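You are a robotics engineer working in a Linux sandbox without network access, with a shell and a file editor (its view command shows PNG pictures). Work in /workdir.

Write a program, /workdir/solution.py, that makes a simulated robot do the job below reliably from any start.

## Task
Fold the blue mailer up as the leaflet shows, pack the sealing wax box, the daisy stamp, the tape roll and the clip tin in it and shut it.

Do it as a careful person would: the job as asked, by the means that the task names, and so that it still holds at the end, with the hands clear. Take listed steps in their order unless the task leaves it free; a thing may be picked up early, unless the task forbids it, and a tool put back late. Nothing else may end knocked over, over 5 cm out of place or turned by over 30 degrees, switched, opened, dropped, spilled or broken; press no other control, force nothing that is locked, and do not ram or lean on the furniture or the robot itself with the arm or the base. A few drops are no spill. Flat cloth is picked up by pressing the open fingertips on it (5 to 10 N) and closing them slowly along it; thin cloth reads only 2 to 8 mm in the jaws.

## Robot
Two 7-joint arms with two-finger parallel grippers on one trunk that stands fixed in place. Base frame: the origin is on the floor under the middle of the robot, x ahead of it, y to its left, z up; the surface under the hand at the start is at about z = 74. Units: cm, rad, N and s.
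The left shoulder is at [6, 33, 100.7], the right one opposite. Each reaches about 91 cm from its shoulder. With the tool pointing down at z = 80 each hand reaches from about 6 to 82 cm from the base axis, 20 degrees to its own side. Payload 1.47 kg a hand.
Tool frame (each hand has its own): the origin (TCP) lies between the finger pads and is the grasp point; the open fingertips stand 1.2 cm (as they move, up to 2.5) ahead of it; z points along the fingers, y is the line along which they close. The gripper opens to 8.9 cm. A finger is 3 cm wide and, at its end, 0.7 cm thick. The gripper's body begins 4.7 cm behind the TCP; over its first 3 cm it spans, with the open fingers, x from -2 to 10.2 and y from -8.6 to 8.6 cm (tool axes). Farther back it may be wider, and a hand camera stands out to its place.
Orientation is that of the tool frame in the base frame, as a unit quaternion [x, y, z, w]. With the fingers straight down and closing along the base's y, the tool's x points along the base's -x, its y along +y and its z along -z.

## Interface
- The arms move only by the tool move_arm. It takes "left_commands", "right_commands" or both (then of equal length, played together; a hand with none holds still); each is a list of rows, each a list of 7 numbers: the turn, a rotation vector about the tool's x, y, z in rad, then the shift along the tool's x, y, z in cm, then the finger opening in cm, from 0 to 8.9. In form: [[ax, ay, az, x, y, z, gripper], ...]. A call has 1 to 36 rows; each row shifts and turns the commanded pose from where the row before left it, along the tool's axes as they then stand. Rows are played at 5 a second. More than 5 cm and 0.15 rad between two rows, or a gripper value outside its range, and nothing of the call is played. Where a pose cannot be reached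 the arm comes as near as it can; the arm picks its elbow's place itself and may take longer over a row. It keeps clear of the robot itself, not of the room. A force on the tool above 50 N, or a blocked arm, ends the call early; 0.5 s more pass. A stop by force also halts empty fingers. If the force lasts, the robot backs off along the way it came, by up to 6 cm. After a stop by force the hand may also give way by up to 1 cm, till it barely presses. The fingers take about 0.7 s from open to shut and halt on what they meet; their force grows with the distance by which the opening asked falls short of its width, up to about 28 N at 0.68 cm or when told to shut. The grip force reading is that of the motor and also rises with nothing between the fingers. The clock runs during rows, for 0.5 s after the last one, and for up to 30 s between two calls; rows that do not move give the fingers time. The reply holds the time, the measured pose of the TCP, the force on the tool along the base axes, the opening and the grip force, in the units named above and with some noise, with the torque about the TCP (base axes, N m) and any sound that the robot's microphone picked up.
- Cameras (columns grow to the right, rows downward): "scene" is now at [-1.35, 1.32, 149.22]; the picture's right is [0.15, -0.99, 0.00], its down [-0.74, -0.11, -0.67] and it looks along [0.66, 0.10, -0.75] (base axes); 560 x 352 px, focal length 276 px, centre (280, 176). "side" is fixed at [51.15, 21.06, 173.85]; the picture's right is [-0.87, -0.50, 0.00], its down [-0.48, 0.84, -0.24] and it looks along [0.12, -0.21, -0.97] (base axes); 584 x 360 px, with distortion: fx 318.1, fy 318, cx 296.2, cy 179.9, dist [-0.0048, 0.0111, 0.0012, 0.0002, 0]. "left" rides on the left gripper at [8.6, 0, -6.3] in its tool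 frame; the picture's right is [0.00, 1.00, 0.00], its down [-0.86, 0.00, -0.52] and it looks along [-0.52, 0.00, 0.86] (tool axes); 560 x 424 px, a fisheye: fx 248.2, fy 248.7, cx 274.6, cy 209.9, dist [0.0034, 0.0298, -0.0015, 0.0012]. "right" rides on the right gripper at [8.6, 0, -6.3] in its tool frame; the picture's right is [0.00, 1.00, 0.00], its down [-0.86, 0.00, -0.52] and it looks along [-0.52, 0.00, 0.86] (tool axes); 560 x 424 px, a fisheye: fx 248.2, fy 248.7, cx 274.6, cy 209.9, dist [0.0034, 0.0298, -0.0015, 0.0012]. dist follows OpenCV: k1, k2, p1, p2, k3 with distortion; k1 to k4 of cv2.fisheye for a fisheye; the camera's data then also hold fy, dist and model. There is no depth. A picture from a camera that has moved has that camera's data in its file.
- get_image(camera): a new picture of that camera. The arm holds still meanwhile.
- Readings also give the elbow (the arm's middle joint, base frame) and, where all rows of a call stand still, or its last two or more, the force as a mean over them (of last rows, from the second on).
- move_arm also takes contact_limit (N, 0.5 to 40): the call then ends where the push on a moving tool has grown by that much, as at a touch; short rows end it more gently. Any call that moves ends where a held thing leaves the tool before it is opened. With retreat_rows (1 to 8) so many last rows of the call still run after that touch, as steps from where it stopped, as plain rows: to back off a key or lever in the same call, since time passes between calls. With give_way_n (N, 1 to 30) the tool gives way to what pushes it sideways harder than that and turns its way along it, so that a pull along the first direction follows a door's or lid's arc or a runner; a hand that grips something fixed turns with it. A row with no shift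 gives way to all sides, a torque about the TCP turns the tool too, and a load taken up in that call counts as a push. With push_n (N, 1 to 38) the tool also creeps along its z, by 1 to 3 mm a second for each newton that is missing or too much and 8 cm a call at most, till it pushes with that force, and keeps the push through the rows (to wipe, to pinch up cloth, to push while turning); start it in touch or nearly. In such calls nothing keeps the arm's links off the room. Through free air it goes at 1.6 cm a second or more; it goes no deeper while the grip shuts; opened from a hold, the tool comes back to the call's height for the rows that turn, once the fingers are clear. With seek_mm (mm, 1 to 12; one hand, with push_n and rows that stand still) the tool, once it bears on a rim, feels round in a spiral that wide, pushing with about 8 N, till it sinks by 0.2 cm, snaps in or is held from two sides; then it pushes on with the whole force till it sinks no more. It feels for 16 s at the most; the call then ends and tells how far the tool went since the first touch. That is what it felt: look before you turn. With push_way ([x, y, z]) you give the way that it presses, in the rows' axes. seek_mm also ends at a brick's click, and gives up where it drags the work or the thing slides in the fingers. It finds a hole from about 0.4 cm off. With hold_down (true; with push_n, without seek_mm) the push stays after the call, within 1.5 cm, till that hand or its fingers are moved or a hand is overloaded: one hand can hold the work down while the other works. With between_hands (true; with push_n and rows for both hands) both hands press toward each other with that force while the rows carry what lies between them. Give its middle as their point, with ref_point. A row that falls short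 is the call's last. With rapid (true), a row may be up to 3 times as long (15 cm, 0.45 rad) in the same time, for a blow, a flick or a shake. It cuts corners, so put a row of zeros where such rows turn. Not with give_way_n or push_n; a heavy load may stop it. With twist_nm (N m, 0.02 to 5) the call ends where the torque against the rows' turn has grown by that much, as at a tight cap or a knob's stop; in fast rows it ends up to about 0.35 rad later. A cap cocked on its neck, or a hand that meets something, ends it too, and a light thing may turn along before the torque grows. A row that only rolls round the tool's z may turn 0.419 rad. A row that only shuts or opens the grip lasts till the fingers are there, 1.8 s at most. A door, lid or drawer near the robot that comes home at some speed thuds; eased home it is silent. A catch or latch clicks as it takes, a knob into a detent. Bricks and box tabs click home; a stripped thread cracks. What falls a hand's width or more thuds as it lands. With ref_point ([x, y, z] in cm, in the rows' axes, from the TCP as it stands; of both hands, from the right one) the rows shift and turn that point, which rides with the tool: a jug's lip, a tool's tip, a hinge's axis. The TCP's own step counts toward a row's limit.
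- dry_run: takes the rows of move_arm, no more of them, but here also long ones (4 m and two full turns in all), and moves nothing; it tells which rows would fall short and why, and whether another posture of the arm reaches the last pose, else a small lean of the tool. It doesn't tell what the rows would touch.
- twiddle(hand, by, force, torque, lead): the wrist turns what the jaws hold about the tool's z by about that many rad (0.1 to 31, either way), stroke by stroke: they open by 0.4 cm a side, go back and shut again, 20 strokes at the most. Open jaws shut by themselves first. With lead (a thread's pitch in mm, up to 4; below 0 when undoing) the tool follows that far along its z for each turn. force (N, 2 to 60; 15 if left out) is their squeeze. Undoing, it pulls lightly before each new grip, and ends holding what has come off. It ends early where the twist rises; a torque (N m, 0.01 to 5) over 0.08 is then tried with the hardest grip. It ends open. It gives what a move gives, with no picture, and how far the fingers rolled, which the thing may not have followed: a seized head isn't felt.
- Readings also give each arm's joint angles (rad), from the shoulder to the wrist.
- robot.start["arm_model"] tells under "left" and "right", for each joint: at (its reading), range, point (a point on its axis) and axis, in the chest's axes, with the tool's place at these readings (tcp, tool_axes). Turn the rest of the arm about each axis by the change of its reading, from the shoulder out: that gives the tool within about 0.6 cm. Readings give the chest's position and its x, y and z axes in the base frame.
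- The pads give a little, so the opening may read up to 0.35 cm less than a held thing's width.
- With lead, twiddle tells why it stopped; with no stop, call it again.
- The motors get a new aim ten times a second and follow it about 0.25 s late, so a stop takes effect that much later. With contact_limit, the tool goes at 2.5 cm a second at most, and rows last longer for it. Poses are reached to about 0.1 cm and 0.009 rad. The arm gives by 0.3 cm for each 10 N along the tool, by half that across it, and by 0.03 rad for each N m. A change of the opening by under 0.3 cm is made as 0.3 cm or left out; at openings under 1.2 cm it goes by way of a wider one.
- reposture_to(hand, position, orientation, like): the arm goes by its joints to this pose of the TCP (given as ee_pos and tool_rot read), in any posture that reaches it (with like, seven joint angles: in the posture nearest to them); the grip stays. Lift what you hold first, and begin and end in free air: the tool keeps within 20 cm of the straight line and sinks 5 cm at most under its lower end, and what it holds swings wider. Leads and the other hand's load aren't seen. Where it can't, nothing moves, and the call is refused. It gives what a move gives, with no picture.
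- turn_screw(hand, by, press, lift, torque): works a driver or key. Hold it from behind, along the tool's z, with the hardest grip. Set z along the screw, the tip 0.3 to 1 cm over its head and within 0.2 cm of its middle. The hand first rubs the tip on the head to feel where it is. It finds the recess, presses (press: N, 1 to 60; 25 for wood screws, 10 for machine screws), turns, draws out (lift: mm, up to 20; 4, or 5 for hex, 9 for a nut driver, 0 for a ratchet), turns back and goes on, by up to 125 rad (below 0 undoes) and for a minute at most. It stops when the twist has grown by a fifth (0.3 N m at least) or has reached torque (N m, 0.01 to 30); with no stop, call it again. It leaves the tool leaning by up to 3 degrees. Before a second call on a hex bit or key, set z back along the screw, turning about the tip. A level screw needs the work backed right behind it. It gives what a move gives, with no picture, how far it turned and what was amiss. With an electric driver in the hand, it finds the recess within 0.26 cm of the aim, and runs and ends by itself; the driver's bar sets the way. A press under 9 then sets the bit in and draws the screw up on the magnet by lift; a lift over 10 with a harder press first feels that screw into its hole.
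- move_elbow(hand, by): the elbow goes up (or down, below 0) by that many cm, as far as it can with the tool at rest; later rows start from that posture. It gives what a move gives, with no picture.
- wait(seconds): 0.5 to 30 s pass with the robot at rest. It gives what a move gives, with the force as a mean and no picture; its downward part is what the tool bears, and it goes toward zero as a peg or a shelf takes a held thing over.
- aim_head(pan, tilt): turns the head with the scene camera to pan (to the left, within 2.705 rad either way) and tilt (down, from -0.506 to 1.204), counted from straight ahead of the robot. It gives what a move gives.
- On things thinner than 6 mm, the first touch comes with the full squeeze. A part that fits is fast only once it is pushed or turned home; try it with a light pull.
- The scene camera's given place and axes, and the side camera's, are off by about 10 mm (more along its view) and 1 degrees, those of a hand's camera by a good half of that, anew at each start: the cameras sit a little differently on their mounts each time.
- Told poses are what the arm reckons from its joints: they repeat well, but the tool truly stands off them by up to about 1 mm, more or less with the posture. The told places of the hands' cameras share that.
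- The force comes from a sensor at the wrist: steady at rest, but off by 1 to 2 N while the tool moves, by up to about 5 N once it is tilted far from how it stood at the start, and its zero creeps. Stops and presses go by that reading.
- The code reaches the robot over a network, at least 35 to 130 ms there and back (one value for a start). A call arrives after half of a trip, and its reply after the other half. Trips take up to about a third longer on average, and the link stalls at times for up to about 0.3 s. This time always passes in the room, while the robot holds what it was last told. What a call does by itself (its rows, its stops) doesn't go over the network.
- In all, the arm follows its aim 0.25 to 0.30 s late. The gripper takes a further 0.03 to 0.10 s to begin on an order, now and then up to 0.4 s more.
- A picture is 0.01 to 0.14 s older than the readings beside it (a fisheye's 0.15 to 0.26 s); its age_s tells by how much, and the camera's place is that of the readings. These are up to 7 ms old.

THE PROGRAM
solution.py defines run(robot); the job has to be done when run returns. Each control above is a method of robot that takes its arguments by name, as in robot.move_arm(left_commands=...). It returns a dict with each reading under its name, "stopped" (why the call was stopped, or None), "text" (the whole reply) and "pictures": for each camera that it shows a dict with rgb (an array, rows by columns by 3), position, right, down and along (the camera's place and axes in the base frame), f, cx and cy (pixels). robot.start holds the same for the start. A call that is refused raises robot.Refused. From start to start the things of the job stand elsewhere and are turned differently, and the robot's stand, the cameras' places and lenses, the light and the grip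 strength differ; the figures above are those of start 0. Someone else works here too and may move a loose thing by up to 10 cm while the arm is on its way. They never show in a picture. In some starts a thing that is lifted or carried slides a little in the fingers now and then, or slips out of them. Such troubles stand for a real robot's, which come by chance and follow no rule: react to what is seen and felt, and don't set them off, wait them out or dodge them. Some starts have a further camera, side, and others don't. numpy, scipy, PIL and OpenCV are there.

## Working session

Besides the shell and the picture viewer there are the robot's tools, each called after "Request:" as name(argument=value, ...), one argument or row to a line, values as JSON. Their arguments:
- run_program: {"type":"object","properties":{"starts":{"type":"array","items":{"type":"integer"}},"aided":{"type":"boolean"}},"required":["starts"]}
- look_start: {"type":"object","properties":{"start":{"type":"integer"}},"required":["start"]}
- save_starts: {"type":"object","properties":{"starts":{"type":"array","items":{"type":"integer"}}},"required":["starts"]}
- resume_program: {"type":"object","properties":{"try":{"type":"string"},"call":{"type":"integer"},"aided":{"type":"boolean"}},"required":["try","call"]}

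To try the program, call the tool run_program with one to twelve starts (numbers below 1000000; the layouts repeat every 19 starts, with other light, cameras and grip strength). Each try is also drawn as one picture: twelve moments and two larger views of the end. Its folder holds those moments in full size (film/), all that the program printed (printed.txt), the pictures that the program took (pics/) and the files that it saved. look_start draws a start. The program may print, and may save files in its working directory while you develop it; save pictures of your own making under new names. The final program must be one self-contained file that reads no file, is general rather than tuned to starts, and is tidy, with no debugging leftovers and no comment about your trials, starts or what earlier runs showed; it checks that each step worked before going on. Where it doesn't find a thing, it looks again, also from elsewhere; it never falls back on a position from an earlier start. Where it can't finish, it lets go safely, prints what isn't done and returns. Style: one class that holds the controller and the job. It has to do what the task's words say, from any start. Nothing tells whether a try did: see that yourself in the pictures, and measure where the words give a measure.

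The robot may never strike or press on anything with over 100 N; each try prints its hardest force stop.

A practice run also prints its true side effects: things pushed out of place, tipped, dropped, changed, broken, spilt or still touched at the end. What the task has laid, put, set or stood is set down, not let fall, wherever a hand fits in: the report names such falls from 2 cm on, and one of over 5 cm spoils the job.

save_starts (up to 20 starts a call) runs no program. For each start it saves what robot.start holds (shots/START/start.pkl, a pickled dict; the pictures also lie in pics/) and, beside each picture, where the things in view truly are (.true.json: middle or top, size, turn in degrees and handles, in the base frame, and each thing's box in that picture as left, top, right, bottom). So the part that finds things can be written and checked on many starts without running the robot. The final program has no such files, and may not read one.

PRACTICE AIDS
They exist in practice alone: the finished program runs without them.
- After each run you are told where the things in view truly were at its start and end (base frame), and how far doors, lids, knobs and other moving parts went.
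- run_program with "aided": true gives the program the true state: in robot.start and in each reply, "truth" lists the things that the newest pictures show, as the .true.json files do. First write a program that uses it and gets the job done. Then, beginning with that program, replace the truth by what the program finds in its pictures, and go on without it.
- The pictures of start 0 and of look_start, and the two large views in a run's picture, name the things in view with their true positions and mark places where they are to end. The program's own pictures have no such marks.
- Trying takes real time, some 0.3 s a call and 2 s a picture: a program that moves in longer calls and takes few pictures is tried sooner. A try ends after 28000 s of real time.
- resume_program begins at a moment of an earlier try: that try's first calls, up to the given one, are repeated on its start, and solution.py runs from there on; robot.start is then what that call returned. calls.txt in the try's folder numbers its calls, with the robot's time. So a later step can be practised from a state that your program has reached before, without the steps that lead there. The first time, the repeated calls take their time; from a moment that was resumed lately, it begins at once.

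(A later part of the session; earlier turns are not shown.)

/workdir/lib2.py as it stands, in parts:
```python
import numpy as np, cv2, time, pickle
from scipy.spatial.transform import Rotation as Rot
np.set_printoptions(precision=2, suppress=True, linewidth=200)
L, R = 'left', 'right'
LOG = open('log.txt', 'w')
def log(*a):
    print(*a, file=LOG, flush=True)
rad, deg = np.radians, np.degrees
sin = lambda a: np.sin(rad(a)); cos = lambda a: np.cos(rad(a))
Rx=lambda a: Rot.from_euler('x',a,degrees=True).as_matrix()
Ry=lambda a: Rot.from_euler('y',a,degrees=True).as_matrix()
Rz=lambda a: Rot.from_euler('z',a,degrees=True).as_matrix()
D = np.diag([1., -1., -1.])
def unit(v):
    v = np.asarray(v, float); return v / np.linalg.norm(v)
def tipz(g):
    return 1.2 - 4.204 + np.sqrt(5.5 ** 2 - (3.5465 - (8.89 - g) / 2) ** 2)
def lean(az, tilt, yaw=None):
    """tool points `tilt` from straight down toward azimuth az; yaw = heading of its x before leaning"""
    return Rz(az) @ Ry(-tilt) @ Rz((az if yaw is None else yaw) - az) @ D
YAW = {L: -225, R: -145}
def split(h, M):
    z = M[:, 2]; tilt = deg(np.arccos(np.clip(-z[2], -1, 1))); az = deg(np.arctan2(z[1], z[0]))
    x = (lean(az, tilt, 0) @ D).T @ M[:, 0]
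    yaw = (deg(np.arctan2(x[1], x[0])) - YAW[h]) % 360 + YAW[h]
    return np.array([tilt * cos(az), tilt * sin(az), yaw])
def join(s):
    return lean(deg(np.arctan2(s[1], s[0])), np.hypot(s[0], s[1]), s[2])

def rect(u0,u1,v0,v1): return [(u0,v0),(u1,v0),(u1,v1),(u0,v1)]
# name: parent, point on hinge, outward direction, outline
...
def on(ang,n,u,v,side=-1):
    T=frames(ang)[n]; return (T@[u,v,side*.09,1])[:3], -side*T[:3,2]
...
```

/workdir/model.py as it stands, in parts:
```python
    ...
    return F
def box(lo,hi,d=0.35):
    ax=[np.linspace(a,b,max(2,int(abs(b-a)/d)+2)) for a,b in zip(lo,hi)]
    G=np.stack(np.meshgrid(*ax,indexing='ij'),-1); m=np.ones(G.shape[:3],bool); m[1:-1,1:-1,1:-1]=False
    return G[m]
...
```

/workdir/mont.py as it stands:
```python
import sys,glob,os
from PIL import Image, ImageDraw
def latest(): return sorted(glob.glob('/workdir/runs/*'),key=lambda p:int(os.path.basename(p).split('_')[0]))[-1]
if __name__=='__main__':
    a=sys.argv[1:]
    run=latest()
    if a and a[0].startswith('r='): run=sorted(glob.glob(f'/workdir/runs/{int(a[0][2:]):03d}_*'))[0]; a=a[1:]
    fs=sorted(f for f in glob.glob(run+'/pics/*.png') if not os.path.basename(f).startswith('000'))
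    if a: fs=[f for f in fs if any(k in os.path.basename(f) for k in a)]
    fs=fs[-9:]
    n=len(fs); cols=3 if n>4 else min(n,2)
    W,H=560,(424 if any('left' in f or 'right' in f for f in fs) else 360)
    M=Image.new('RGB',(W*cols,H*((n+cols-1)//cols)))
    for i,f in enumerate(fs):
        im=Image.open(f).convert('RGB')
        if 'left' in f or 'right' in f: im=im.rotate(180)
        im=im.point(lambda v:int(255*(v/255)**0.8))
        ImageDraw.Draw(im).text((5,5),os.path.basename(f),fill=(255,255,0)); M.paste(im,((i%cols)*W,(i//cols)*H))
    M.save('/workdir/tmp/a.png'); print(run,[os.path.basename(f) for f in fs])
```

```bash
cd /workdir && python3 - <<'E'
m=open('model.py').read()
mod=m[m.index('def rect('):m.index('def box(')]+m[m.index('def on('):m.index('_C={}')]
s='''import numpy as np, cv2, time, pickle
from scipy.spatial.transform import Rotation as Rot
np.set_printoptions(precision=2, suppress=True, linewidth=200)
L, R = 'left', 'right'
LOG = open('log.txt', 'w')
def log(*a):
    print(*a, file=LOG, flush=True)
rad, deg = np.radians, np.degrees
sin = lambda a: np.sin(rad(a)); cos = lambda a: np.cos(rad(a))
Ry=lambda a: Rot.from_euler('y',a,degrees=True).as_matrix()
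Rz=lambda a: Rot.from_euler('z',a,degrees=True).as_matrix()
D = np.diag([1., -1., -1.])
DOWN = (0, 0, -1)
def unit(v):
    v = np.asarray(v, float); return v / np.linalg.norm(v)
def tipz(g):
    return 1.2 - 4.204 + np.sqrt(5.5 ** 2 - (3.5465 - (8.89 - g) / 2) ** 2)
def lean(az, tilt, yaw=None):
    """tool points `tilt` from straight down toward azimuth az; yaw = heading of its x before leaning"""
    return np.array([tilt * cos(az), tilt * sin(az), az if yaw is None else yaw], float)
def mat(s):
    az = deg(np.arctan2(s[1], s[0]))
    return Rz(az) @ Ry(-np.hypot(s[0], s[1])) @ Rz(s[2] - az) @ D
def split(M, near):
    z = M[:, 2]; s = lean(deg(np.arctan2(z[1], z[0])), deg(np.arccos(np.clip(-z[2], -1, 1))), 0)
    x = (mat(s) @ D).T @ M[:, 0]
    s[2] = (deg(np.arctan2(x[1], x[0])) - near + 180) % 360 - 180 + near
    return s
'''+mod+'''
HAND = {1: L, -1: R}
PARK = {L: ((42, 36, 104), lean(0, 0, 0), (-0.08, -0.4, 0, 2.25, 0, 1.29, -0.08)),
        R: ((45, -8, 104), lean(0, 0, 30), (0.57, -0.05, 0, 1.92, 0, 1.28, 0.05))}
class Stop(Exception): pass
class Base:
    def __init__(self, robot):
        self.robot = robot; self.last = robot.start
        self.pose = {}; self.gap = {}; self.n = 0
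        self.z = 74.0; self.T = {}
        for h in (L, R):
            self.sync(h, 0); self.gap[h] = min(8.9, robot.start[h + '_finger_gap'])
        self.keep(robot.start)

    def keep(self, r):
        for t in r.get('truth', []) or []: self.T[t['name']] = t

    def read(self, h, near):
        return np.array(self.last[h + '_ee_pos'], float), split(Rot.from_quat(self.last[h + '_tool_rot']).as_matrix(), near)

    def sync(self, h, near):
        self.pose[h] = self.read(h, near)

    def call(self, name, **kw):
        self.n += 1
        r = getattr(self.robot, name)(**kw)
        if 'left_ee_pos' in r: self.last = r
        self.keep(r)
        return r

    def pic(self, cam):
        return self.call('get_image', camera=cam)

    def shots(self, *cams):
        for c in cams: self.pic(c)

    def go(self, left=None, right=None, step=4.0, turn=0.14, **kw):
        W = {h: ([w] if isinstance(w, tuple) else list(w)) for h, w in ((L, left), (R, right)) if w is not None}
        m = max(len(w) for w in W.values())
        for h in W: W[h] += [W[h][-1]] * (m - len(W[h]))
        dense = {h: [(*self.pose[h], self.gap[h])] for h in W}
        for i in range(m):
            seg = {h: (*dense[h][-1][:2], np.asarray(W[h][i][0], float), W[h][i][1]) for h in W}
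            k = max(max(1, int(np.ceil(max(np.linalg.norm(q - p) / step, rad(np.linalg.norm(t - s)) / turn) - 1e-6))) for p, s, q, t in seg.values())
            for h, (p, s, q, t) in seg.items():
                dense[h] += [(p + (q - p) * j / k, s + (t - s) * j / k, W[h][i][2]) for j in range(1, k + 1)]
        n = len(next(iter(dense.values()))) - 1
        for a in range(0, n, 36):
            rows = {}
            for h in W:
                part = dense[h][a:a + 37]; rows[h + '_commands'] = []
                for (p, s, _), (q, t, g) in zip(part, part[1:]):
                    M = mat(s)
                    rows[h + '_commands'].append([float(v) for v in (*Rot.from_matrix(M.T @ mat(t)).as_rotvec(), *(M.T @ (q - p)), g)])
            r = self.call('move_arm', **rows, **kw)
            short = 'short' in r['text']
            if r['stopped'] or short: break
        extra = [l for l in r['text'].split('\\n') if not l.startswith(('clock', 'left_', 'right_', 'chest', 'head pan', 'hardest', 'stops so', 'truth')) and 'joints allow' not in l]
        if extra: log(f'#{self.n} !!', ' / '.join(extra)[:300])
        for h in W:
            self.gap[h] = W[h][-1][2]
            want = dense[h][-1][:2]; self.sync(h, (self.pose[h][1][2] + want[1][2]) / 2); got = self.pose[h]
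            d = np.linalg.norm(want[0] - got[0]); a = Rot.from_matrix(mat(want[1]).T @ mat(got[1])).magnitude()
            f = np.linalg.norm(r[h + '_wrist_force'])
            if r['stopped'] or short or 'push_n' in kw or 'give_way_n' in kw or (f < 3 and (d > 0.45 or a > 0.04)):
                log(f'#{self.n} resync {h} {d:.2f} {a:.3f}', r[h + '_joint angles'])
            else:
                self.pose[h] = want
        if short or (r['stopped'] and 'contact_limit' not in kw): raise Stop()
        return r

    def one(self, h, path, **kw):
        return self.go(**{h: path}, **kw)

    def park(self, *hands, force=False):
        if not force: self.go(**{h: (*PARK[h][:2], self.gap[h]) for h in hands})
        for h in hands:
            p, s, like = PARK[h]; q = self.last[h + '_joint angles']
            if force or q[5] < 0.3 or abs(q[4]) > 1.2 or abs(q[2]) > 1.2:
                log('reposture', h, q)
                self.call('reposture_to', hand=h, position=list(p), orientation=[float(v) for v in Rot.from_matrix(mat(s)).as_quat()], like=list(like))
                self.sync(h, s[2]); log('  ->', self.last[h + '_joint angles'], self.last['clock'])

    def setpose(self, xy, th):
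        self.o = np.array([xy[0], xy[1], self.z]); self.th = th; self.B = Rz(th)

    def locate(self, cam='scene'):
        if cam: self.pic(cam)
        m = self.T['blue mailer']
        self.setpose(m['centre'], (m['yaw'] + 90 + 90) % 360 - 90)
        log(f'#{self.n} locate', self.o, self.th, 'tilt', m['tilt'], 'clock', self.last['clock'])

    def W(self, p, s, g, at=(0, 0, 0)):
        s = self.B @ s + [0, 0, self.th]
        return (self.o + self.B @ np.asarray(p, float) - mat(s) @ (np.asarray(at, float) + [0, 0, tipz(g)]), s, g)

    def touch(self, p, s, d=DOWN, g=0):
        """waypoint at which the fingertip corner foremost along d is at p (blank frame)"""
        e = mat(s).T @ unit(d)
        return self.W(p, s, g, (1.5 * np.tanh(8 * e[0]), 0.45 * np.tanh(4 * e[1]), 0))

    def here(self, h, d=(0, 0, 0), g=None):
        return (self.pose[h][0] + d, self.pose[h][1], self.gap[h] if g is None else g)

    def tip(self, h, at=(0, 0, 0)):
        M = Rot.from_quat(self.last[h + '_tool_rot']).as_matrix()
        p = np.array(self.last[h + '_ee_pos']) + M @ (np.asarray(at, float) + [0, 0, tipz(self.last[h + '_finger_gap'])])
        return self.B.T @ (p - self.o)

    def say(self, tag='', hands=(L, R), at=(0, 0, 0), joints=False):
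        r = self.last; f = lambda v: '[' + ' '.join(f'{x:.1f}' for x in v) + ']'
        s = ' '.join(f"{h[0].upper()} {f(self.tip(h, at))} F{f(self.B.T @ np.array(r[h + '_wrist_force']))}" + (f" g{r[h + '_finger_gap']} J{f(r[h + '_joint angles'])}" if joints else '') for h in hands)
        now = {t['name'][12:]: t['now'] for t in r.get('truth', []) if 'now' in t}
        old = getattr(self, 'old', {})
        ang = ', '.join(f"{k} {v:.0f}" for k, v in now.items() if abs(v - old.get(k, 0)) > 0.9).replace('left ', 'L').replace('right ', 'R').replace(' wall', '')
        self.old = {**old, **{k: v for k, v in now.items() if abs(v - old.get(k, 0)) > 0.9}}
        m = [t for t in r.get('truth', []) if t['name'] == 'blue mailer']
        ms = f"{f(self.B.T @ (np.array(m[0]['centre']) - self.o))} y{(m[0]['yaw'] + 90 - self.th + 180) % 360 - 180:.0f} t{m[0]['tilt']}" if m else ''
        log(f"#{self.n} {tag}: {s} | {ms} {ang} {(r['stopped'] or '')[:60]}")

    def feel_edge(self):
        x0 = self.o[0] - 19; M = lean(0, 0, 90)
        self.go(right=[([x0, -12, 90], M, 0), ([x0, -12, self.z - 1.5 + tipz(0)], M, 0)])
        r = self.go(right=[([x0 + 16, -12, self.z - 1.5 + tipz(0)], M, 0)], step=0.5, contact_limit=4)
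        self.edge = r['right_ee_pos'][0] + 1.1
        log('edge', self.edge, r['right_wrist_force'])
        self.go(right=[self.here(R, (-2, 0, 0)), self.here(R, (-2, 0, 18))])
'''
open('lib2.py','w').write(s)
E
cat > steps.py <<'E'

class Job(Base):
    def place(self, x, y, th):
        Ml, Mr = lean(-30, 15), lean(45, 35)
        pl, pr = np.array([-1, 12.5, 0.]), np.array([-1, -12.5, 0.])
        def both(z):
            own = lambda s: self.B.T @ s - [0, 0, self.th]
            return self.touch(pl + [0, 0, z], own(Ml)), self.touch(pr + [0, 0, z], own(Mr))
        a, b = zip(both(10), both(0.8)); self.go(list(a), list(b))
        a, b = zip(both(-0.3), both(-0.3)); self.go(list(a), list(b), step=0.4)
        self.say('pressed')
        s = np.array([*self.o[:2], self.th]); e = np.array([x, y, th]); e = s + (e - s) * 1.22
        k = int(np.ceil(max(np.linalg.norm((e - s)[:2]) / 0.8, abs(e - s)[2] / 3)))
        path = []
        for j in range(1, k + 1):
            c = s + (e - s) * j / k; self.setpose(c[:2], c[2]); path.append(both(-0.3))
        a, b = zip(*path); self.go(list(a), list(b)); self.say('dragged')
        a, b = zip(both(1.5), both(12)); self.go(list(a), list(b))

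    def crease_back(self):
        Mh = lean(180, 20, 0); ph = np.array([9.2, 3, 0.])
        M = lean(25, 35); v = -3.5
        self.go([self.touch(ph + [0, 0, 12], Mh), self.touch(ph + [0, 0, 0.8], Mh)],
                [self.touch([-15, v, 8], M, (1, 0, 0)), self.touch([-14, v, -1.8], M, (1, 0, 0))])
        self.go([self.touch(ph + [0, 0, -0.5], Mh)] * 2, [self.touch([-9.8, v, -1.8], M, (1, 0, 0))] * 2, step=1.5)
        self.say('held', joints=True)
        def arc(a):
            return self.touch([5.6 - 15.0 * cos(a), v, 15.0 * sin(a)], lean(25, np.interp(a, [0, 90], [35, 55])), (1, 0, 0.3))
        self.go(right=[arc(a) for a in np.linspace(-5, 95, 15)]); self.say('arc', joints=True)
        self.go(right=[arc(a) for a in np.linspace(95, 20, 8)] + [self.touch([-16, v, 3], M, (1, 0, 0)), self.touch([-16, v - 10, 14], M, (1, 0, 0))]); self.say('back')
        self.go([self.touch(ph + [0.5, 0, 2], Mh), self.touch(ph + [3, 0, 22], Mh)]); self.say('released')

    def fold_back(self, a0=38):
        def hold(a, z):
            p = [5.6 - 7.1 * cos(a) + z * sin(a), -5, 7.1 * sin(a) + z * cos(a)]
            return self.touch(p, lean(0, 52 - a, -90), (-sin(a), 0, -cos(a)))
        def push(a, r, v):
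            az = np.interp(a, [45, 85], [85, 105]) - self.th
            M = lean(az, np.interp(a, [90, 150], [70, 45]), az - 90)
            return self.touch([5.6 + r * cos(a), v, r * sin(a)], M, (-sin(a), 0, cos(a)))
        p, M, g = push(28, 12, -19)
        self.go([hold(a0, 12), hold(a0, 2)], [(p + [-8, -6, 16], M, g), (p + [0, 0, 6], M, g)])
        self.go([hold(a, 0.3) for a in np.linspace(a0, 3, 9)] + [hold(0, 0), hold(0, -0.45)])
        self.say('held', joints=True)
        self.go(right=[push(28, 12, -19), push(28, 12, -9.0)], step=2.5); self.say('in', joints=True)
        K = np.array([(28, 12, -9.0), (45, 11.5, -8.8), (60, 10.5, -8.3), (75, 8.5, -7.5), (85, 7, -7), (95, 5.5, -6.8), (115, 5.1, -6.5), (135, 5, -6), (165, 5, -5.5)])
        at = lambda a: push(a, np.interp(a, K[:, 0], K[:, 1]), np.interp(a, K[:, 0], K[:, 2]))
        prev = 28
        for a1 in (90, 160):
            self.go(right=[at(a) for a in np.linspace(prev, a1, 15)[1:]]); self.say(f'arc {a1}'); prev = a1
        self.go(right=[push(a, 5, -7) for a in np.linspace(150, 70, 7)] + [push(65, 7, -20)]); self.say('back')
        self.go([hold(0, 1.5), self.here(L, (-6, 3, 14))], [self.here(R, (0, 0, 2)), self.here(R, (-8, -6, 14))]); self.say('released')

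    def hold(self, s, z, du=0):
        """the hand on side s presses on the floor of the box"""
        return self.touch([1.6 + du, 4.5 * s, z], lean(-90 * s, 20, 90 * s))

    def press(self, s):
        h = HAND[s]
        self.one(h, [self.hold(s, 16, -3), self.hold(s, 7, -1), self.hold(s, 0.8)])
        self.one(h, [self.hold(s, -0.6)] * 2, step=0.7)
        self.say('held', (h,), joints=True)

    def unpress(self, s):
        self.one(HAND[s], [self.hold(s, 2), self.hold(s, 8, -1), self.hold(s, 18, -4)])

    def fold_front(self, s=-1):
        h = HAND[s]; v = 4.5 * s
        M = lean(-20 * s, 35); F = (1, 0, 0)
        self.one(h, [self.touch([-15, v, 14], M, F), self.touch([-14, v, -1.8], M, F), self.touch([-9.9, v, -1.8], M, F)])
        arc = lambda a: self.touch([-5.6 - 4.4 * cos(a), v, 4.4 * sin(a)], lean(-20 * s, np.interp(a, [120, 160], [35, 20])), F)
        self.one(h, [arc(a) for a in np.linspace(-20, 158, 20)]); self.say('arc', at=(1.5, 0, 0), joints=True)
        self.one(h, [arc(a) for a in np.linspace(150, 60, 7)] + [self.touch([-11, v + s, 5], M, F), self.touch([-11, v + 5 * s, 12], M, F)]); self.say('back')

    def fold_ear(self, s, t, wall=76):
        h = HAND[s]; n = 'ear' + 'fb'[t > 0] + 'RL'[s > 0]
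        def at(b, off=0, dz=0, out=0):
            p, d = on({'back': wall, 'front': wall, n: b}, n, 7.8 * t, (8.84 + 3.4 + out) * s)
            M = lean(s * np.interp(b, [0, 50], [-103, -85]), np.interp(b, [0, 50], [53, 49]), 10 * s) if t > 0 else lean(-62 * s, 26, 0)
            return self.touch(p - off * d + [0, 0, dz], M, d)
        self.one(h, [at(0, 1.5, 10, 6), at(0, 1.5, 1.5, 4), at(0, 1.2)] if t > 0 else [at(0, 2.5, 9), at(0, 1.5)])
        self.say('at ear', (h,), joints=True)
        prev = 0
        for b1 in (50, 100, 140, 165):
            self.one(h, [at(b) for b in np.linspace(prev, b1, 5)[1:]]); self.say(f'{n} {b1}', (h,)); prev = b1
        self.one(h, [at(b) for b in np.linspace(160, 70, 6)] + [at(65, 1, 3, 4), at(65, 1, 10, 6)]); self.say('back', (h,))
E
cat > exp.py <<'E'

def main(b):
    b.locate(None); b.park(L, R, force=True); b.feel_edge()
    for i in range(3):
        b.place(b.edge + 3.5, 24, -4); b.locate()
        if abs(b.o[0] - b.edge - 3.5) < 0.8 and abs(b.th + 4) < 3: break
    b.crease_back(); b.park(L, R); b.fold_back(); b.park(L, R); b.locate()
    b.press(1); b.fold_front(-1); b.locate()
    b.fold_ear(-1, -1); b.fold_ear(-1, 1); b.shots('scene', 'side'); b.say()
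E
./mk
```

```text
(no output)
```

Request:
run_program(
  starts=[4],
  aided=true,
)

```text
start 4: the program ran to its end; ended at 112 s after 47 calls; force stops 0; side effects: mailer is still touched; picture: runs/021_start4/film.png
truly, at the start (base frame, cm): blue mailer middle [60.9, 26.5, 74.1], turned -57.0 degrees; sealing wax box middle [68.3, -19.6, 75.4], turned -92.0 degrees; blue mailer inside top [61.3, 26.7, 74.2], turned -57.0 degrees; daisy stamp middle [59.9, -9.4, 75.5], turned 175.0 degrees; tape roll middle [67.9, -9.1, 75.4], turned -178.0 degrees; clip tin middle [60.3, -20.4, 75.4], turned -163.0 degrees; blue mailer front wall middle [53.9, 22.0, 74.1], turned to 0.0 degrees (shut 90.0, open 0.0); blue mailer left front ear middle [47.9, 31.5, 74.1], turned to -0.0 degrees (shut 90.0, open 0.0); blue mailer right front ear middle [60.0, 12.5, 74.1], turned to -0.0 degrees (shut 90.0, open 0.0); blue mailer left outer wall middle [54.5, 36.6, 74.1], turned to -0.0 degrees (shut 90.0, open 0.0); blue mailer left wall top middle [52.9, 39.1, 74.1], turned to 0.0 degrees (shut 90.0, open 0.0); blue mailer left inner wall middle [51.2, 41.7, 74.1], turned to 0.0 degrees (shut 90.0, open 0.0); blue mailer right outer wall middle [67.4, 16.4, 74.1], turned to -0.0 degrees (shut 90.0, open 0.0); blue mailer right wall top middle [69.0, 13.8, 74.1], turned to 0.0 degrees (shut 90.0, open 0.0); blue mailer back wall middle [68.1, 31.0, 74.1], turned to -0.0 degrees (shut 90.0, open 0.0); blue mailer left back ear middle [61.9, 40.5, 74.1], turned to 0.0 degrees (shut 90.0, open 0.0)
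truly, at the end (base frame, cm): blue mailer middle [51.7, 23.6, 74.1], turned -84.0 degrees; sealing wax box middle [68.3, -19.6, 75.4], turned -92.0 degrees; blue mailer inside top [52.1, 23.6, 74.2], turned -84.0 degrees; daisy stamp middle [59.9, -9.4, 75.5], turned 175.0 degrees; tape roll middle [67.9, -9.1, 75.4], turned -178.0 degrees; clip tin middle [60.3, -20.4, 75.4], turned -163.0 degrees; blue mailer back wall middle [58.7, 24.3, 76.5], turned to 57.8 degrees (shut 90.0, open 0.0); blue mailer left outer wall middle [50.4, 35.4, 74.1], turned to 0.1 degrees (shut 90.0, open 0.0); blue mailer front wall middle [45.0, 22.8, 76.7], turned to 66.0 degrees (shut 90.0, open 0.0); blue mailer left back ear middle [57.7, 35.6, 76.2], turned to -5.9 degrees (shut 90.0, open 0.0); blue mailer left front ear middle [43.6, 34.0, 76.5], turned to -5.5 degrees (shut 90.0, open 0.0); blue mailer left wall top middle [50.1, 38.5, 74.1], turned to 0.1 degrees (shut 90.0, open 0.0); blue mailer lid middle [63.6, 24.8, 83.3], turned to -5.6 degrees (shut 90.0, open 0.0); blue mailer right back ear middle [57.6, 14.9, 77.7], turned to 80.1 degrees (shut 90.0, open 0.0); blue mailer left lid wing middle [62.6, 35.2, 83.4], turned to 0.1 degrees (shut 90.0, open 0.0); blue mailer right front ear middle [48.2, 13.9, 77.5], turned to 80.4 degrees (shut 90.0, open 0.0)
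truly, parts that move: blue mailer front wall turns from 90 (shut) to 0 (open) degrees: 0 at the start, 0 to 147.1 on the way, 66 at the end; blue mailer left front ear turns from 90 (shut) to 0 (open) degrees: -0 at the start, -16.4 to -0 on the way, -5.5 at the end; blue mailer right front ear turns from 90 (shut) to 0 (open) degrees: -0 at the start, -16.4 to 157.5 on the way, 80.4 at the end; blue mailer left outer wall turns from 90 (shut) to 0 (open) degrees: -0 at the start, -0 to 0.5 on the way, 0.1 at the end; blue mailer left wall top turns from 90 (shut) to 0 (open) degrees: 0 at the start, 0 to 0.1 on the way, 0.1 at the end; blue mailer left inner wall turns from 90 (shut) to 0 (open) degrees: 0 at the start, 0 to 0 on the way, -0 at the end; blue mailer right outer wall turns from 90 (shut) to 0 (open) degrees: -0 at the start, -0 to 0.5 on the way, 0.1 at the end; blue mailer right wall top turns from 90 (shut) to 0 (open) degrees: 0 at the start, 0 to 0.1 on the way, 0.1 at the end
```

```bash
cd /workdir && ./lg
```

```text
== /workdir/runs/021_start4
#0 locate [60.9 26.5 74. ] 33.0 tilt 0 clock 0.0
reposture left [0.667, -0.354, -0.269, 2.133, -0.094, 1.351, -2.707]
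  -> [-0.063, -0.4, -0.019, 2.225, -0.005, 1.318, -0.08] 3.7
reposture right [-0.644, 0.145, -0.063, 1.819, 0.01, 1.18, 2.433]
  -> [0.548, -0.056, 0.024, 1.894, -0.002, 1.306, 0.047] 7.1
#4 !! stopped in row 12 (right hand): the force on the tool changed by as much as was asked; the commanded pose now lies on the row's line, as far along as the tool got
#4 resync right 11.19 0.005 [0.536, 0.365, -0.056, 2.288, 0.049, 0.49, -1.129]
edge 47.81 [-0.7, 0.0, -0.5]
#7 pressed: L [-0.2 11.2 0.6] F[-2.0 1.7 8.7] R [0.3 -12.2 1.1] F[-4.3 -0.8 5.4] | [0.1 -0.1 0.1] y0 t0  
#8 dragged: L [0.6 12.4 0.6] F[-0.4 2.7 7.5] R [-0.1 -11.2 1.1] F[1.8 0.2 5.4] | [2.4 0.5 0.1] y9 t0  
#10 locate [51.3 23.3 74. ] -3.0 tilt 0 clock 24.7
#12 held: L [8.0 2.9 0.7] F[-3.5 0.8 11.7] g0.0 J[0.2 0.8 -0.0 1.5 0.1 1.2 0.0] R [-11.2 -3.6 -2.7] F[-2.6 -1.2 -0.5] g0.0 J[1.8 0.9 -0.7 2.0 0.5 0.0 0.6] | [0.1 -0.1 0.1] y1 t0  
#13 arc: L [8.1 3.0 0.7] F[-0.2 0.6 9.6] g0.0 J[0.2 0.8 -0.0 1.5 0.1 1.2 0.0] R [5.8 -3.4 13.6] F[-3.3 -2.2 -0.8] g0.0 J[1.6 0.9 -0.9 1.9 0.4 -0.1 0.5] | [6.1 -0.1 5.7] y2 t92 back 92, front 5 
#14 back: L [8.1 2.9 0.7] F[-0.7 0.8 10.1] R [-17.4 -13.6 13.0] F[-0.8 -1.3 -0.5] | [1.5 -0.2 3.6] y2 t38 back 38, front 1 
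#15 released: L [10.8 2.9 22.5] F[-0.0 0.4 -0.5] R [-17.4 -13.6 13.0] F[-1.2 -1.2 -0.4] | [1.5 -0.2 3.6] y2 t38  
reposture right [2.569, 0.129, -2.056, 1.897, 0.12, 1.306, -0.045]
  -> [0.834, -0.056, -0.257, 1.89, -0.016, 1.307, 0.059] 44.5
#19 held: L [-1.1 -5.2 0.8] F[-4.0 -1.5 16.8] g0.0 J[1.7 1.3 -1.1 2.8 -0.2 -1.0 -0.1] R [17.8 -19.1 11.4] F[-2.4 -1.3 -1.1] g0.0 J[0.4 0.9 -0.3 1.5 1.7 1.3 -0.7] | [0.3 -0.2 0.1] y1 t0 back 35 
#20 in: L [-1.1 -5.1 0.8] F[-3.3 -1.4 16.5] g0.0 J[1.7 1.3 -1.1 2.8 -0.2 -1.0 -0.1] R [17.9 -9.3 5.4] F[-2.1 -4.2 -1.2] g0.0 J[0.5 1.1 -0.2 1.2 1.8 1.1 -0.6] | [0.3 -0.2 0.1] y2 t0 back 36 
#21 arc 90: L [-1.1 -4.9 0.8] F[-3.6 2.0 16.5] R [7.2 -6.4 6.3] F[-0.7 -1.4 -0.3] | [-0.2 0.3 0.1] y7 t0 Rlid wing 2, back 96, lid 1 
#22 arc 160: L [-1.1 -4.9 0.8] F[-3.7 2.3 16.6] R [3.1 -5.1 3.2] F[3.7 -6.3 11.9] | [-0.2 0.3 0.1] y7 t0 Rback ear -19, lid -21, back 147 
#23 back: L [-1.1 -4.9 0.8] F[-3.3 2.2 16.6] R [10.2 -19.9 6.0] F[-2.1 -1.7 -1.3] | [-0.2 0.3 0.1] y7 t0 back 69, Rback ear -4, lid -6 
#24 released: L [-7.4 -2.4 13.9] F[0.2 0.1 -0.2] R [2.4 -26.4 20.0] F[-2.2 -1.2 -1.1] | [-0.2 0.3 0.1] y7 t0  
reposture left [1.014, 0.723, -1.759, 1.756, -2.435, -1.557, 2.323]
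  -> [-0.075, -0.401, -0.007, 2.225, -0.003, 1.319, -0.079] 74.7
#27 locate [51.1 23.6 74. ] 4.0 tilt 0 clock 74.7
#29 held: L [1.8 3.0 0.7] F[-4.8 0.5 14.7] g0.0 J[-0.1 0.4 0.2 2.3 0.6 0.6 1.2] | [0.1 -0.0 0.1] y0 t0 Lback ear -7 
#31 arc: L [2.1 4.4 0.2] F[-0.3 0.0 11.7] g0.0 J[-0.1 0.4 0.2 2.3 0.6 0.6 1.2] R [-1.6 -4.0 2.4] F[-6.9 -4.5 9.5] g0.0 J[0.7 0.7 0.3 1.7 -0.7 0.5 1.0] | [0.6 -0.1 0.1] y2 t0 front 147, back 67, Rfront ear -16, Lfront ear -16 
#32 back: L [2.0 3.0 0.7] F[-0.8 0.1 12.6] R [-12.1 -9.6 11.1] F[-1.1 -1.2 -0.6] | [0.6 -0.0 0.1] y2 t0 front 74, Lfront ear -6, Rfront ear -6 
#33 locate [51.7 23.6 74. ] 6.0 tilt 0 clock 90.8
#34 at ear: R [-9.0 -12.1 1.6] F[-0.9 -0.3 -0.3] g0.0 J[0.4 0.5 0.4 2.2 0.0 0.0 0.6] | [0.0 0.0 0.1] y0 t0  
#35 earfR 50: R [-4.9 -11.4 2.4] F[-1.5 -0.7 -0.7] | [0.0 0.0 0.1] y0 t0 Rfront ear 53, front 80 
#36 earfR 100: R [-1.3 -8.8 3.2] F[-1.1 -0.8 -0.4] | [0.0 0.0 0.1] y0 t0 Rfront ear 104, front 79 
#37 earfR 140: R [-2.3 -6.7 3.1] F[-1.2 -1.2 -0.3] | [0.0 0.0 0.1] y0 t0 Rfront ear 140, front 74 
#38 earfR 165: R [-3.6 -5.8 2.8] F[-1.2 -0.6 0.0] | [0.0 0.0 0.1] y0 t0 Rfront ear 158, front 66 
#39 back: R [0.4 -14.1 13.9] F[-1.4 -0.7 -0.5] | [0.0 0.0 0.1] y0 t0 Rfront ear 80 
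#40 at ear: R [9.1 -12.3 1.7] F[-1.7 -0.8 -0.8] g0.0 J[0.1 1.2 0.6 1.1 0.4 0.9 0.1] | [0.0 0.0 0.1] y0 t0  
#41 earbR 50: R [5.3 -11.7 2.5] F[-1.4 -1.1 -1.0] | [0.0 0.0 0.1] y0 t0 Rback ear 46, back 80 
#42 earbR 100: R [2.7 -8.6 2.9] F[-1.4 -1.3 -0.4] | [0.0 0.0 0.1] y0 t0 Rback ear 103, back 76 
#43 earbR 140: R [2.6 -6.3 2.8] F[-2.2 -1.0 -0.2] | [0.0 0.0 0.1] y0 t0 Rback ear 138, back 66 
#44 earbR 165: R [3.8 -5.5 2.6] F[-1.9 -1.0 -0.3] | [0.0 0.0 0.1] y0 t0 Rback ear 157, back 58, Lback ear -6 
#45 back: R [-0.2 -14.3 13.9] F[-1.7 -0.5 -0.7] | [0.0 0.0 0.1] y0 t0 Rback ear 80 
#47 : L [1.6 3.0 0.7] F[-0.7 0.2 12.9] R [-0.2 -14.3 13.9] F[-1.7 -0.5 -0.7] | [0.0 0.0 0.1] y0 t0  
```

```bash
cd /workdir && python3 - <<'E'
s=open('steps.py').read()
s=s.replace("Ml, Mr = lean(-30, 15), lean(45, 35)","Ml, Mr = lean(-60, 12, -90), lean(70, 35, 90)").replace("np.array([-1, 12.5, 0.]), np.array([-1, -12.5, 0.])","np.array([0, 14, 0.]), np.array([0, -14, 0.])")
old=s[s.index("        def push(a, r, v):"):s.index("        p, M, g = push(28, 12, -19)")]
s=s.replace(old,"        push = self.behind\n")
old=s[s.index("        self.go(right=[push(28, 12, -19), push(28, 12, -9.0)]"):s.index("        prev = 28")]
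s=s.replace(old,"        self.go(right=[push(28, 12, -19), push(28)], step=2.5); self.say('in', joints=True)\n        at = push\n")
s=s.replace("p, M, g = push(28, 12, -19)","p, M, g = push(28, 12, -19)")
s+='''
    def behind(self, a, r=None, v=None):
        K = np.array([(28, 12, -10.4), (45, 11.5, -10.4), (62, 10.5, -10.2), (77, 8.7, -9.2), (88, 7, -7.6), (98, 5.5, -6.8), (115, 5.1, -6.5), (135, 5, -6), (165, 5, -5.5)])
        if r is None: r, v = np.interp(a, K[:, 0], K[:, 1]), np.interp(a, K[:, 0], K[:, 2])
        az = np.interp(a, [45, 85], [85, 105]) - self.th
        M = lean(az, np.interp(a, [90, 150], [70, 45]), az - 90)
        return self.touch([5.6 + r * cos(a), v, r * sin(a)], M, (-sin(a), 0, cos(a)))

    def upright(self, t):
        if t > 0:
            self.go(right=[self.behind(42, 12, -19)] + [self.behind(a) for a in np.linspace(42, 90, 7)]); self.say('back up', (R,))
            self.go(right=[self.behind(80, 8.5, -9.5), self.behind(70, 10, -19), self.behind(80, 14, -22)]); self.say('off', (R,))
        else:
            M = lean(62, 26, 0); F = (1, 0, 0)
            self.go(right=[self.touch(p, M, F) for p in ([-9.5, -11, 9], [-9, -6.5, 3.5], [-5.7, -6.5, 3.5])], step=2); self.say('front up', (R,))
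            self.go(right=[self.touch(p, M, F) for p in ([-9, -6.5, 3.8], [-9, -12, 9])]); self.say('off', (R,))

    def jaw(self, s, w, z, roll, g, u=-1.5, tilt=25):
        M = Rot.from_euler('x', -s * roll, degrees=True).as_matrix() @ mat(lean(0, tilt))
        return self.W([u, s * (9.08 + w), z], split(M, 0), g, (-1.5, -s * g / 2, 0))

    def fold_wing(self, s):
        h = HAND[s]; M = lean(0, 35)
        def hook(a, u=-4.4, r=4.0):
            return self.W([u, s * (9.08 + r * cos(a) + 1.0 * sin(max(a, 0))), r * sin(a)], M, 0, (1.5, 0, 0))
        self.one(h, [hook(20, -10, 22), hook(20, -10, 6), hook(-28, -8, 4.6), hook(-28, -4.4, 4.6)]); self.say('under', (h,), joints=True)
        for a0, a1 in ((-20, 45), (45, 88)):
            self.one(h, [hook(a) for a in np.linspace(a0, a1, 8)]); self.say(f'wing {a1}', (h,))
        self.shots('side')
        J = lambda *a, **k: self.jaw(s, *a, **k)
        for k, w in enumerate([J(0.8, 8.0, 0, 0, u=-6, tilt=33), J(0.2, 8.5, 15, 0, u=-3), J(1.6, 6.2, 35, 4.5), J(0.15, 4.6, 35, 4.5), J(0.15, 4.0, 15, 4.5), J(0.15, 3.2, 0, 4.2), J(0.15, 2.0, 0, 3.0), J(0.15, 1.8, 0, 1.6), J(0.1, 1.8, 0, 0.5)]):
            self.one(h, w, step=1.0); self.say(f'K{k}', (h,)); log('   gap', self.last[h + '_finger_gap'], self.last[h + '_gripper_force'])
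            if k in (3, 5): self.shots(h)
        self.one(h, [J(1.0, 1.8, 0, 2.6)]); self.say('opened', (h,))
        self.one(h, [J(1.0, 12, 0, 2.6, u=-4)]); self.say('left', (h,)); self.shots(h)
'''
s=s.replace("p, d = on({'back': wall, 'front': wall, n: b}, n, 7.8 * t,","p, d = on({'back': wall, 'front': wall, n: b}, n, np.interp(b, [90, 150], [7.8, 6.9]) * t,")
s=s.replace("for b1 in (50, 100, 140, 165):\n            self.one(h, [at(b) for b in np.linspace(prev, b1, 5)[1:]])","for b1 in (168,):\n            self.one(h, [at(b) for b in np.linspace(prev, b1, 15)[1:]])")
open('steps.py','w').write(s)
E
cat > exp.py <<'E'

def main(b):
    b.locate(); b.gap = {L: 0, R: 0}; b.edge = 47.8; b.sync(L, 90)
    b.unpress(1); b.place(b.edge + 3.2, 24, -3); b.locate()
    b.press(1); b.locate()
    b.fold_ear(-1, 1); b.upright(1); b.fold_ear(-1, -1); b.upright(-1); b.locate()
    b.fold_wing(-1); b.shots('side'); b.say()
E
./mk
```

```text
(no output)
```

Request:
resume_program(
  try="021_start4",
  call=33,
  aided=true,
)

```text
start 4: the program ran to its end; ended at 145 s after 25 calls; force stops 1, the hardest at 50 N; side effects: mailer is still touched; picture: runs/022_start4/film.png
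truly, at the start (base frame, cm): blue mailer middle [60.9, 26.5, 74.1], turned -57.0 degrees; sealing wax box middle [68.3, -19.6, 75.4], turned -92.0 degrees; blue mailer inside top [61.3, 26.7, 74.2], turned -57.0 degrees; daisy stamp middle [59.9, -9.4, 75.5], turned 175.0 degrees; tape roll middle [67.9, -9.1, 75.4], turned -178.0 degrees; clip tin middle [60.3, -20.4, 75.4], turned -163.0 degrees; blue mailer front wall middle [53.9, 22.0, 74.1], turned to 0.0 degrees (shut 90.0, open 0.0); blue mailer left front ear middle [47.9, 31.5, 74.1], turned to -0.0 degrees (shut 90.0, open 0.0); blue mailer right front ear middle [60.0, 12.5, 74.1], turned to -0.0 degrees (shut 90.0, open 0.0); blue mailer left outer wall middle [54.5, 36.6, 74.1], turned to -0.0 degrees (shut 90.0, open 0.0); blue mailer left wall top middle [52.9, 39.1, 74.1], turned to 0.0 degrees (shut 90.0, open 0.0); blue mailer left inner wall middle [51.2, 41.7, 74.1], turned to 0.0 degrees (shut 90.0, open 0.0); blue mailer right outer wall middle [67.4, 16.4, 74.1], turned to -0.0 degrees (shut 90.0, open 0.0); blue mailer right wall top middle [69.0, 13.8, 74.1], turned to 0.0 degrees (shut 90.0, open 0.0); blue mailer back wall middle [68.1, 31.0, 74.1], turned to -0.0 degrees (shut 90.0, open 0.0); blue mailer left back ear middle [61.9, 40.5, 74.1], turned to 0.0 degrees (shut 90.0, open 0.0)
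truly, at the end (base frame, cm): blue mailer middle [53.7, 28.5, 74.1], turned -85.0 degrees; sealing wax box middle [68.3, -19.6, 75.4], turned -92.0 degrees; blue mailer inside top [54.1, 28.5, 74.2], turned -85.0 degrees; daisy stamp middle [59.9, -9.4, 75.5], turned 175.0 degrees; tape roll middle [67.9, -9.1, 75.4], turned -178.0 degrees; clip tin middle [60.3, -20.4, 75.4], turned -163.0 degrees; blue mailer right front ear middle [48.4, 16.7, 76.7], turned to 2.3 degrees (shut 90.0, open 0.0); blue mailer front wall middle [47.4, 28.0, 76.8], turned to 75.1 degrees (shut 90.0, open 0.0); blue mailer back wall middle [60.4, 29.1, 76.7], turned to 65.6 degrees (shut 90.0, open 0.0); blue mailer right outer wall middle [54.6, 16.6, 74.1], turned to 0.3 degrees (shut 90.0, open 0.0); blue mailer right wall top middle [54.9, 13.5, 74.1], turned to 1.0 degrees (shut 90.0, open 0.0); blue mailer right back ear middle [58.9, 19.8, 77.6], turned to 83.1 degrees (shut 90.0, open 0.0); blue mailer right inner wall middle [55.1, 10.5, 74.2], turned to 0.0 degrees (shut 90.0, open 0.0); blue mailer left outer wall middle [52.7, 40.4, 74.1], turned to 0.6 degrees (shut 90.0, open 0.0); blue mailer lid middle [64.3, 29.4, 84.1], turned to -5.1 degrees (shut 90.0, open 0.0); blue mailer left front ear middle [46.2, 39.2, 76.6], turned to -6.2 degrees (shut 90.0, open 0.0)
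truly, parts that move: blue mailer front wall turns from 90 (shut) to 0 (open) degrees: 0 at the start, 0 to 147.1 on the way, 75.1 at the end; blue mailer left front ear turns from 90 (shut) to 0 (open) degrees: -0 at the start, -16.4 to -0 on the way, -6.2 at the end; blue mailer right front ear turns from 90 (shut) to 0 (open) degrees: -0 at the start, -16.4 to 3.2 on the way, 2.3 at the end; blue mailer left outer wall turns from 90 (shut) to 0 (open) degrees: -0 at the start, -0 to 0.6 on the way, 0.6 at the end; blue mailer left wall top turns from 90 (shut) to 0 (open) degrees: 0 at the start, 0 to 0.2 on the way, 0.2 at the end; blue mailer left inner wall turns from 90 (shut) to 0 (open) degrees: 0 at the start, 0 to 0 on the way, -0 at the end; blue mailer right outer wall turns from 90 (shut) to 0 (open) degrees: -0 at the start, -0 to 0.5 on the way, 0.3 at the end; blue mailer right wall top turns from 90 (shut) to 0 (open) degrees: 0 at the start, 0 to 1.1 on the way, 1 at the end
```

```bash
cd /workdir && ./lg; python3 mont.py $(ls runs/022*/pics/*.png | tail -5 | xargs -n1 basename)
```

```text
== /workdir/runs/022_start4
#1 locate [51.7 23.6 74. ] 6.0 tilt 0 clock 90.8
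#2 resync left 0.79 0.013 [-0.126, -0.112, 0.098, 2.272, 0.429, 1.007, 1.41]
#4 pressed: L [0.1 12.6 0.5] F[-4.3 -0.0 9.6] R [0.4 -12.7 1.0] F[-3.4 -2.9 6.7] | [-0.1 0.0 0.1] y0 t0 Lfront ear -6, Rfront ear -6, Lback ear -7, Rback ear -4 
#5 dragged: L [0.4 12.7 0.5] F[-4.5 -0.8 10.0] R [0.5 -12.7 1.1] F[1.2 -2.1 5.1] | [0.3 -0.1 0.1] y3 t0  
#7 locate [51. 24. 74.] -2.0 tilt 0 clock 102.7
#9 held: L [1.9 3.1 0.7] F[-4.2 0.4 13.6] g0.0 J[-0.0 0.4 0.0 2.2 0.6 0.7 1.1] | [0.1 0.0 0.1] y0 t0 back 65, front 74, lid -6, Rlid wing 2 
#10 locate [51.1 24.  74. ] -2.0 tilt 0 clock 110.1
#11 at ear: R [8.9 -12.2 1.5] F[-1.4 -1.2 -0.4] g0.0 J[-0.1 1.2 0.9 1.5 0.2 0.6 0.3] | [0.0 0.0 0.1] y0 t0  
#12 earbR 168: R [3.7 -5.4 1.6] F[-2.5 -1.2 -0.3] | [0.0 0.0 0.1] y0 t0 Rback ear 164, back 61 
#13 back: R [-0.2 -14.4 13.7] F[-2.0 -1.1 -1.0] | [0.1 0.0 0.1] y0 t0 Rback ear 83 
#14 back up: R [7.4 -7.3 6.6] F[0.9 -3.4 -1.1] | [-0.4 0.4 0.1] y-5 t0 back 80, lid -3 
#15 off: R [9.5 -21.8 13.6] F[-2.1 -1.6 -1.4] | [-0.4 0.4 0.1] y-6 t0 back 70, lid -4 
#16 at ear: R [-9.1 -12.1 3.4] F[-13.2 -15.0 32.0] g0.0 J[0.6 0.4 0.3 2.3 -0.3 -0.0 1.1] | [-0.2 0.4 0.5] y-6 t7 Rfront ear -3, back 69, front 80 
#17 earfR 168: R [-3.7 -5.9 1.8] F[-2.5 -2.3 1.1] | [1.8 5.0 0.1] y0 t0 Rfront ear 0, front 134, back 67, Rwall top 1 
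#18 back: R [0.3 -14.2 13.7] F[-0.9 -0.9 -0.3] | [1.9 4.8 0.1] y2 t0 front 76, Rfront ear 1, Lback ear -5 
#19 front up: R [-7.1 -6.4 3.2] F[-1.2 -0.8 -0.5] | [1.9 4.8 0.1] y2 t0  
#20 off: R [-10.3 -11.8 8.8] F[-1.0 -0.6 -0.5] | [1.9 4.8 0.1] y2 t0  
#21 locate [53.2 28.7 74. ] 0.0 tilt 0 clock 140.2
#22 under: R [-6.4 -12.9 -3.0] F[-15.1 -5.4 3.6] g0.0 J[0.9 0.8 0.1 1.8 -1.2 0.6 2.0] | [0.0 0.0 0.1] y0 t0  
#23 !! stopped in row 7 (left hand): the force on the tool passed its limit at 50 N (the readings are from after the stop); the commanded pose is now the measured one
#23 resync right 1.97 0.004 [0.916, 0.693, 0.066, 1.785, -1.138, 0.593, 1.918]
#23 STOP: L [0.1 -1.6 0.7] F[-0.5 0.4 0.3] g0.0 J[-0.0 0.4 0.0 2.2 0.6 0.6 1.1] R [-5.5 -13.3 0.1] F[-1.0 -1.2 0.5] g0.0 J[0.9 0.7 0.1 1.8 -1.1 0.6 1.9] | [0.5 -0.2 0.1] y5 t0 Rfront ear 3, back 66 stopped in row 7 (left hand): the force on the tool passed i
/workdir/runs/022_start4 ['056_scene.png', '060_scene.png', '074_scene.png', '077_scene.png', '078_side.png']
```

```bash
cd /workdir && cat > exp.py <<'E'

def main(b):
    b.locate(); b.gap = {L: 0, R: 0}; b.edge = 47.8; b.sync(L, 90)
    def rd(tag):
        now = {t['name'][12:]: t['now'] for t in b.last.get('truth', []) if 'now' in t}
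        log(tag, b.last['clock'], {k: v for k, v in now.items() if k in ('front wall', 'back wall', 'right front ear', 'left front ear')}, np.array(b.last['right_wrist_force']))
    b.call('wait', seconds=0.5); rd('t0'); b.call('wait', seconds=10); rd('t10')
    F = (1, 0, 0); v = -4.5
    arc = lambda a: b.touch([-5.6 - 4.4 * cos(a), v, 4.4 * sin(a)], lean(20, np.interp(a, [120, 160], [35, 20])), F)
    b.go(right=[b.touch([-11, v, 5], lean(20, 35), F), arc(50)]); rd('near')
    for top, hold in ((95, 0), (95, 5), (135, 0), (135, 5), (156, 0), (156, 6)):
        b.go(right=[arc(a) for a in np.linspace(60, top, 8)]); rd(f'top {top}')
        if hold: b.call('wait', seconds=hold); rd('held')
        b.go(right=[arc(a) for a in np.linspace(top, 50, 8)]); rd('  free')
    b.call('wait', seconds=10); rd('t10')
    M = lean(90, 30, 0); B = (-1, 0, 0)
    b.go(right=[b.touch([-11, -12, 9], M, B), b.touch([-2, -12, 9], M, B), b.touch([-3, -11.5, 4.0], M, B)]); rd('in')
    for u in (-7.2, -8.0):
        b.go(right=[b.touch([u, -10.2, 4.0], M, B)], step=1); rd(f'out {u}')
        b.go(right=[b.touch([-4, -10.2, 4.0], M, B)], step=1); rd('  free')
    b.call('wait', seconds=10); rd('t10')
E
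./mk
```

```text
(no output)
```

Request:
resume_program(
  try="021_start4",
  call=33,
  aided=true,
)

```text
start 4: the program ran to its end; ended at 177 s after 26 calls; force stops 0; side effects: mailer is still touched; picture: runs/023_start4/film.png
truly, at the start (base frame, cm): blue mailer middle [60.9, 26.5, 74.1], turned -57.0 degrees; sealing wax box middle [68.3, -19.6, 75.4], turned -92.0 degrees; blue mailer inside top [61.3, 26.7, 74.2], turned -57.0 degrees; daisy stamp middle [59.9, -9.4, 75.5], turned 175.0 degrees; tape roll middle [67.9, -9.1, 75.4], turned -178.0 degrees; clip tin middle [60.3, -20.4, 75.4], turned -163.0 degrees; blue mailer front wall middle [53.9, 22.0, 74.1], turned to 0.0 degrees (shut 90.0, open 0.0); blue mailer left front ear middle [47.9, 31.5, 74.1], turned to -0.0 degrees (shut 90.0, open 0.0); blue mailer right front ear middle [60.0, 12.5, 74.1], turned to -0.0 degrees (shut 90.0, open 0.0); blue mailer left outer wall middle [54.5, 36.6, 74.1], turned to -0.0 degrees (shut 90.0, open 0.0); blue mailer left wall top middle [52.9, 39.1, 74.1], turned to 0.0 degrees (shut 90.0, open 0.0); blue mailer left inner wall middle [51.2, 41.7, 74.1], turned to 0.0 degrees (shut 90.0, open 0.0); blue mailer right outer wall middle [67.4, 16.4, 74.1], turned to -0.0 degrees (shut 90.0, open 0.0); blue mailer right wall top middle [69.0, 13.8, 74.1], turned to 0.0 degrees (shut 90.0, open 0.0); blue mailer back wall middle [68.1, 31.0, 74.1], turned to -0.0 degrees (shut 90.0, open 0.0); blue mailer left back ear middle [61.9, 40.5, 74.1], turned to 0.0 degrees (shut 90.0, open 0.0)
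truly, at the end (base frame, cm): blue mailer middle [52.0, 23.6, 74.1], turned -82.0 degrees; sealing wax box middle [68.3, -19.6, 75.4], turned -92.0 degrees; blue mailer inside top [52.4, 23.7, 74.2], turned -82.0 degrees; daisy stamp middle [59.9, -9.4, 75.5], turned 175.0 degrees; tape roll middle [67.9, -9.1, 75.4], turned -178.0 degrees; clip tin middle [60.3, -20.4, 75.4], turned -163.0 degrees; blue mailer right front ear middle [46.5, 11.6, 76.5], turned to -13.2 degrees (shut 90.0, open 0.0); blue mailer back wall middle [58.6, 24.5, 76.7], turned to 66.4 degrees (shut 90.0, open 0.0); blue mailer right outer wall middle [53.5, 11.8, 74.1], turned to 0.2 degrees (shut 90.0, open 0.0); blue mailer right wall top middle [53.9, 8.7, 74.1], turned to 0.1 degrees (shut 90.0, open 0.0); blue mailer left outer wall middle [50.4, 35.5, 74.1], turned to 0.0 degrees (shut 90.0, open 0.0); blue mailer front wall middle [45.5, 22.8, 76.8], turned to 71.3 degrees (shut 90.0, open 0.0); blue mailer left back ear middle [57.4, 35.7, 76.4], turned to -7.0 degrees (shut 90.0, open 0.0); blue mailer right inner wall middle [54.3, 5.7, 74.1], turned to -0.0 degrees (shut 90.0, open 0.0); blue mailer right back ear middle [60.2, 13.4, 76.5], turned to -4.3 degrees (shut 90.0, open 0.0); blue mailer left front ear middle [43.6, 33.9, 76.5], turned to -12.6 degrees (shut 90.0, open 0.0)
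truly, parts that move: blue mailer front wall turns from 90 (shut) to 0 (open) degrees: 0 at the start, 0 to 150.1 on the way, 71.3 at the end; blue mailer left front ear turns from 90 (shut) to 0 (open) degrees: -0 at the start, -27.7 to -0 on the way, -12.6 at the end; blue mailer right front ear turns from 90 (shut) to 0 (open) degrees: -0 at the start, -27.7 to -0 on the way, -13.2 at the end; blue mailer left outer wall turns from 90 (shut) to 0 (open) degrees: -0 at the start, -0 to 0.1 on the way, 0 at the end; blue mailer left wall top turns from 90 (shut) to 0 (open) degrees: 0 at the start, 0 to 0.1 on the way, 0.1 at the end; blue mailer left inner wall turns from 90 (shut) to 0 (open) degrees: 0 at the start, 0 to 0 on the way, -0 at the end; blue mailer right outer wall turns from 90 (shut) to 0 (open) degrees: -0 at the start, -0 to 0.3 on the way, 0.2 at the end; blue mailer right wall top turns from 90 (shut) to 0 (open) degrees: 0 at the start, 0 to 0.1 on the way, 0.1 at the end
```

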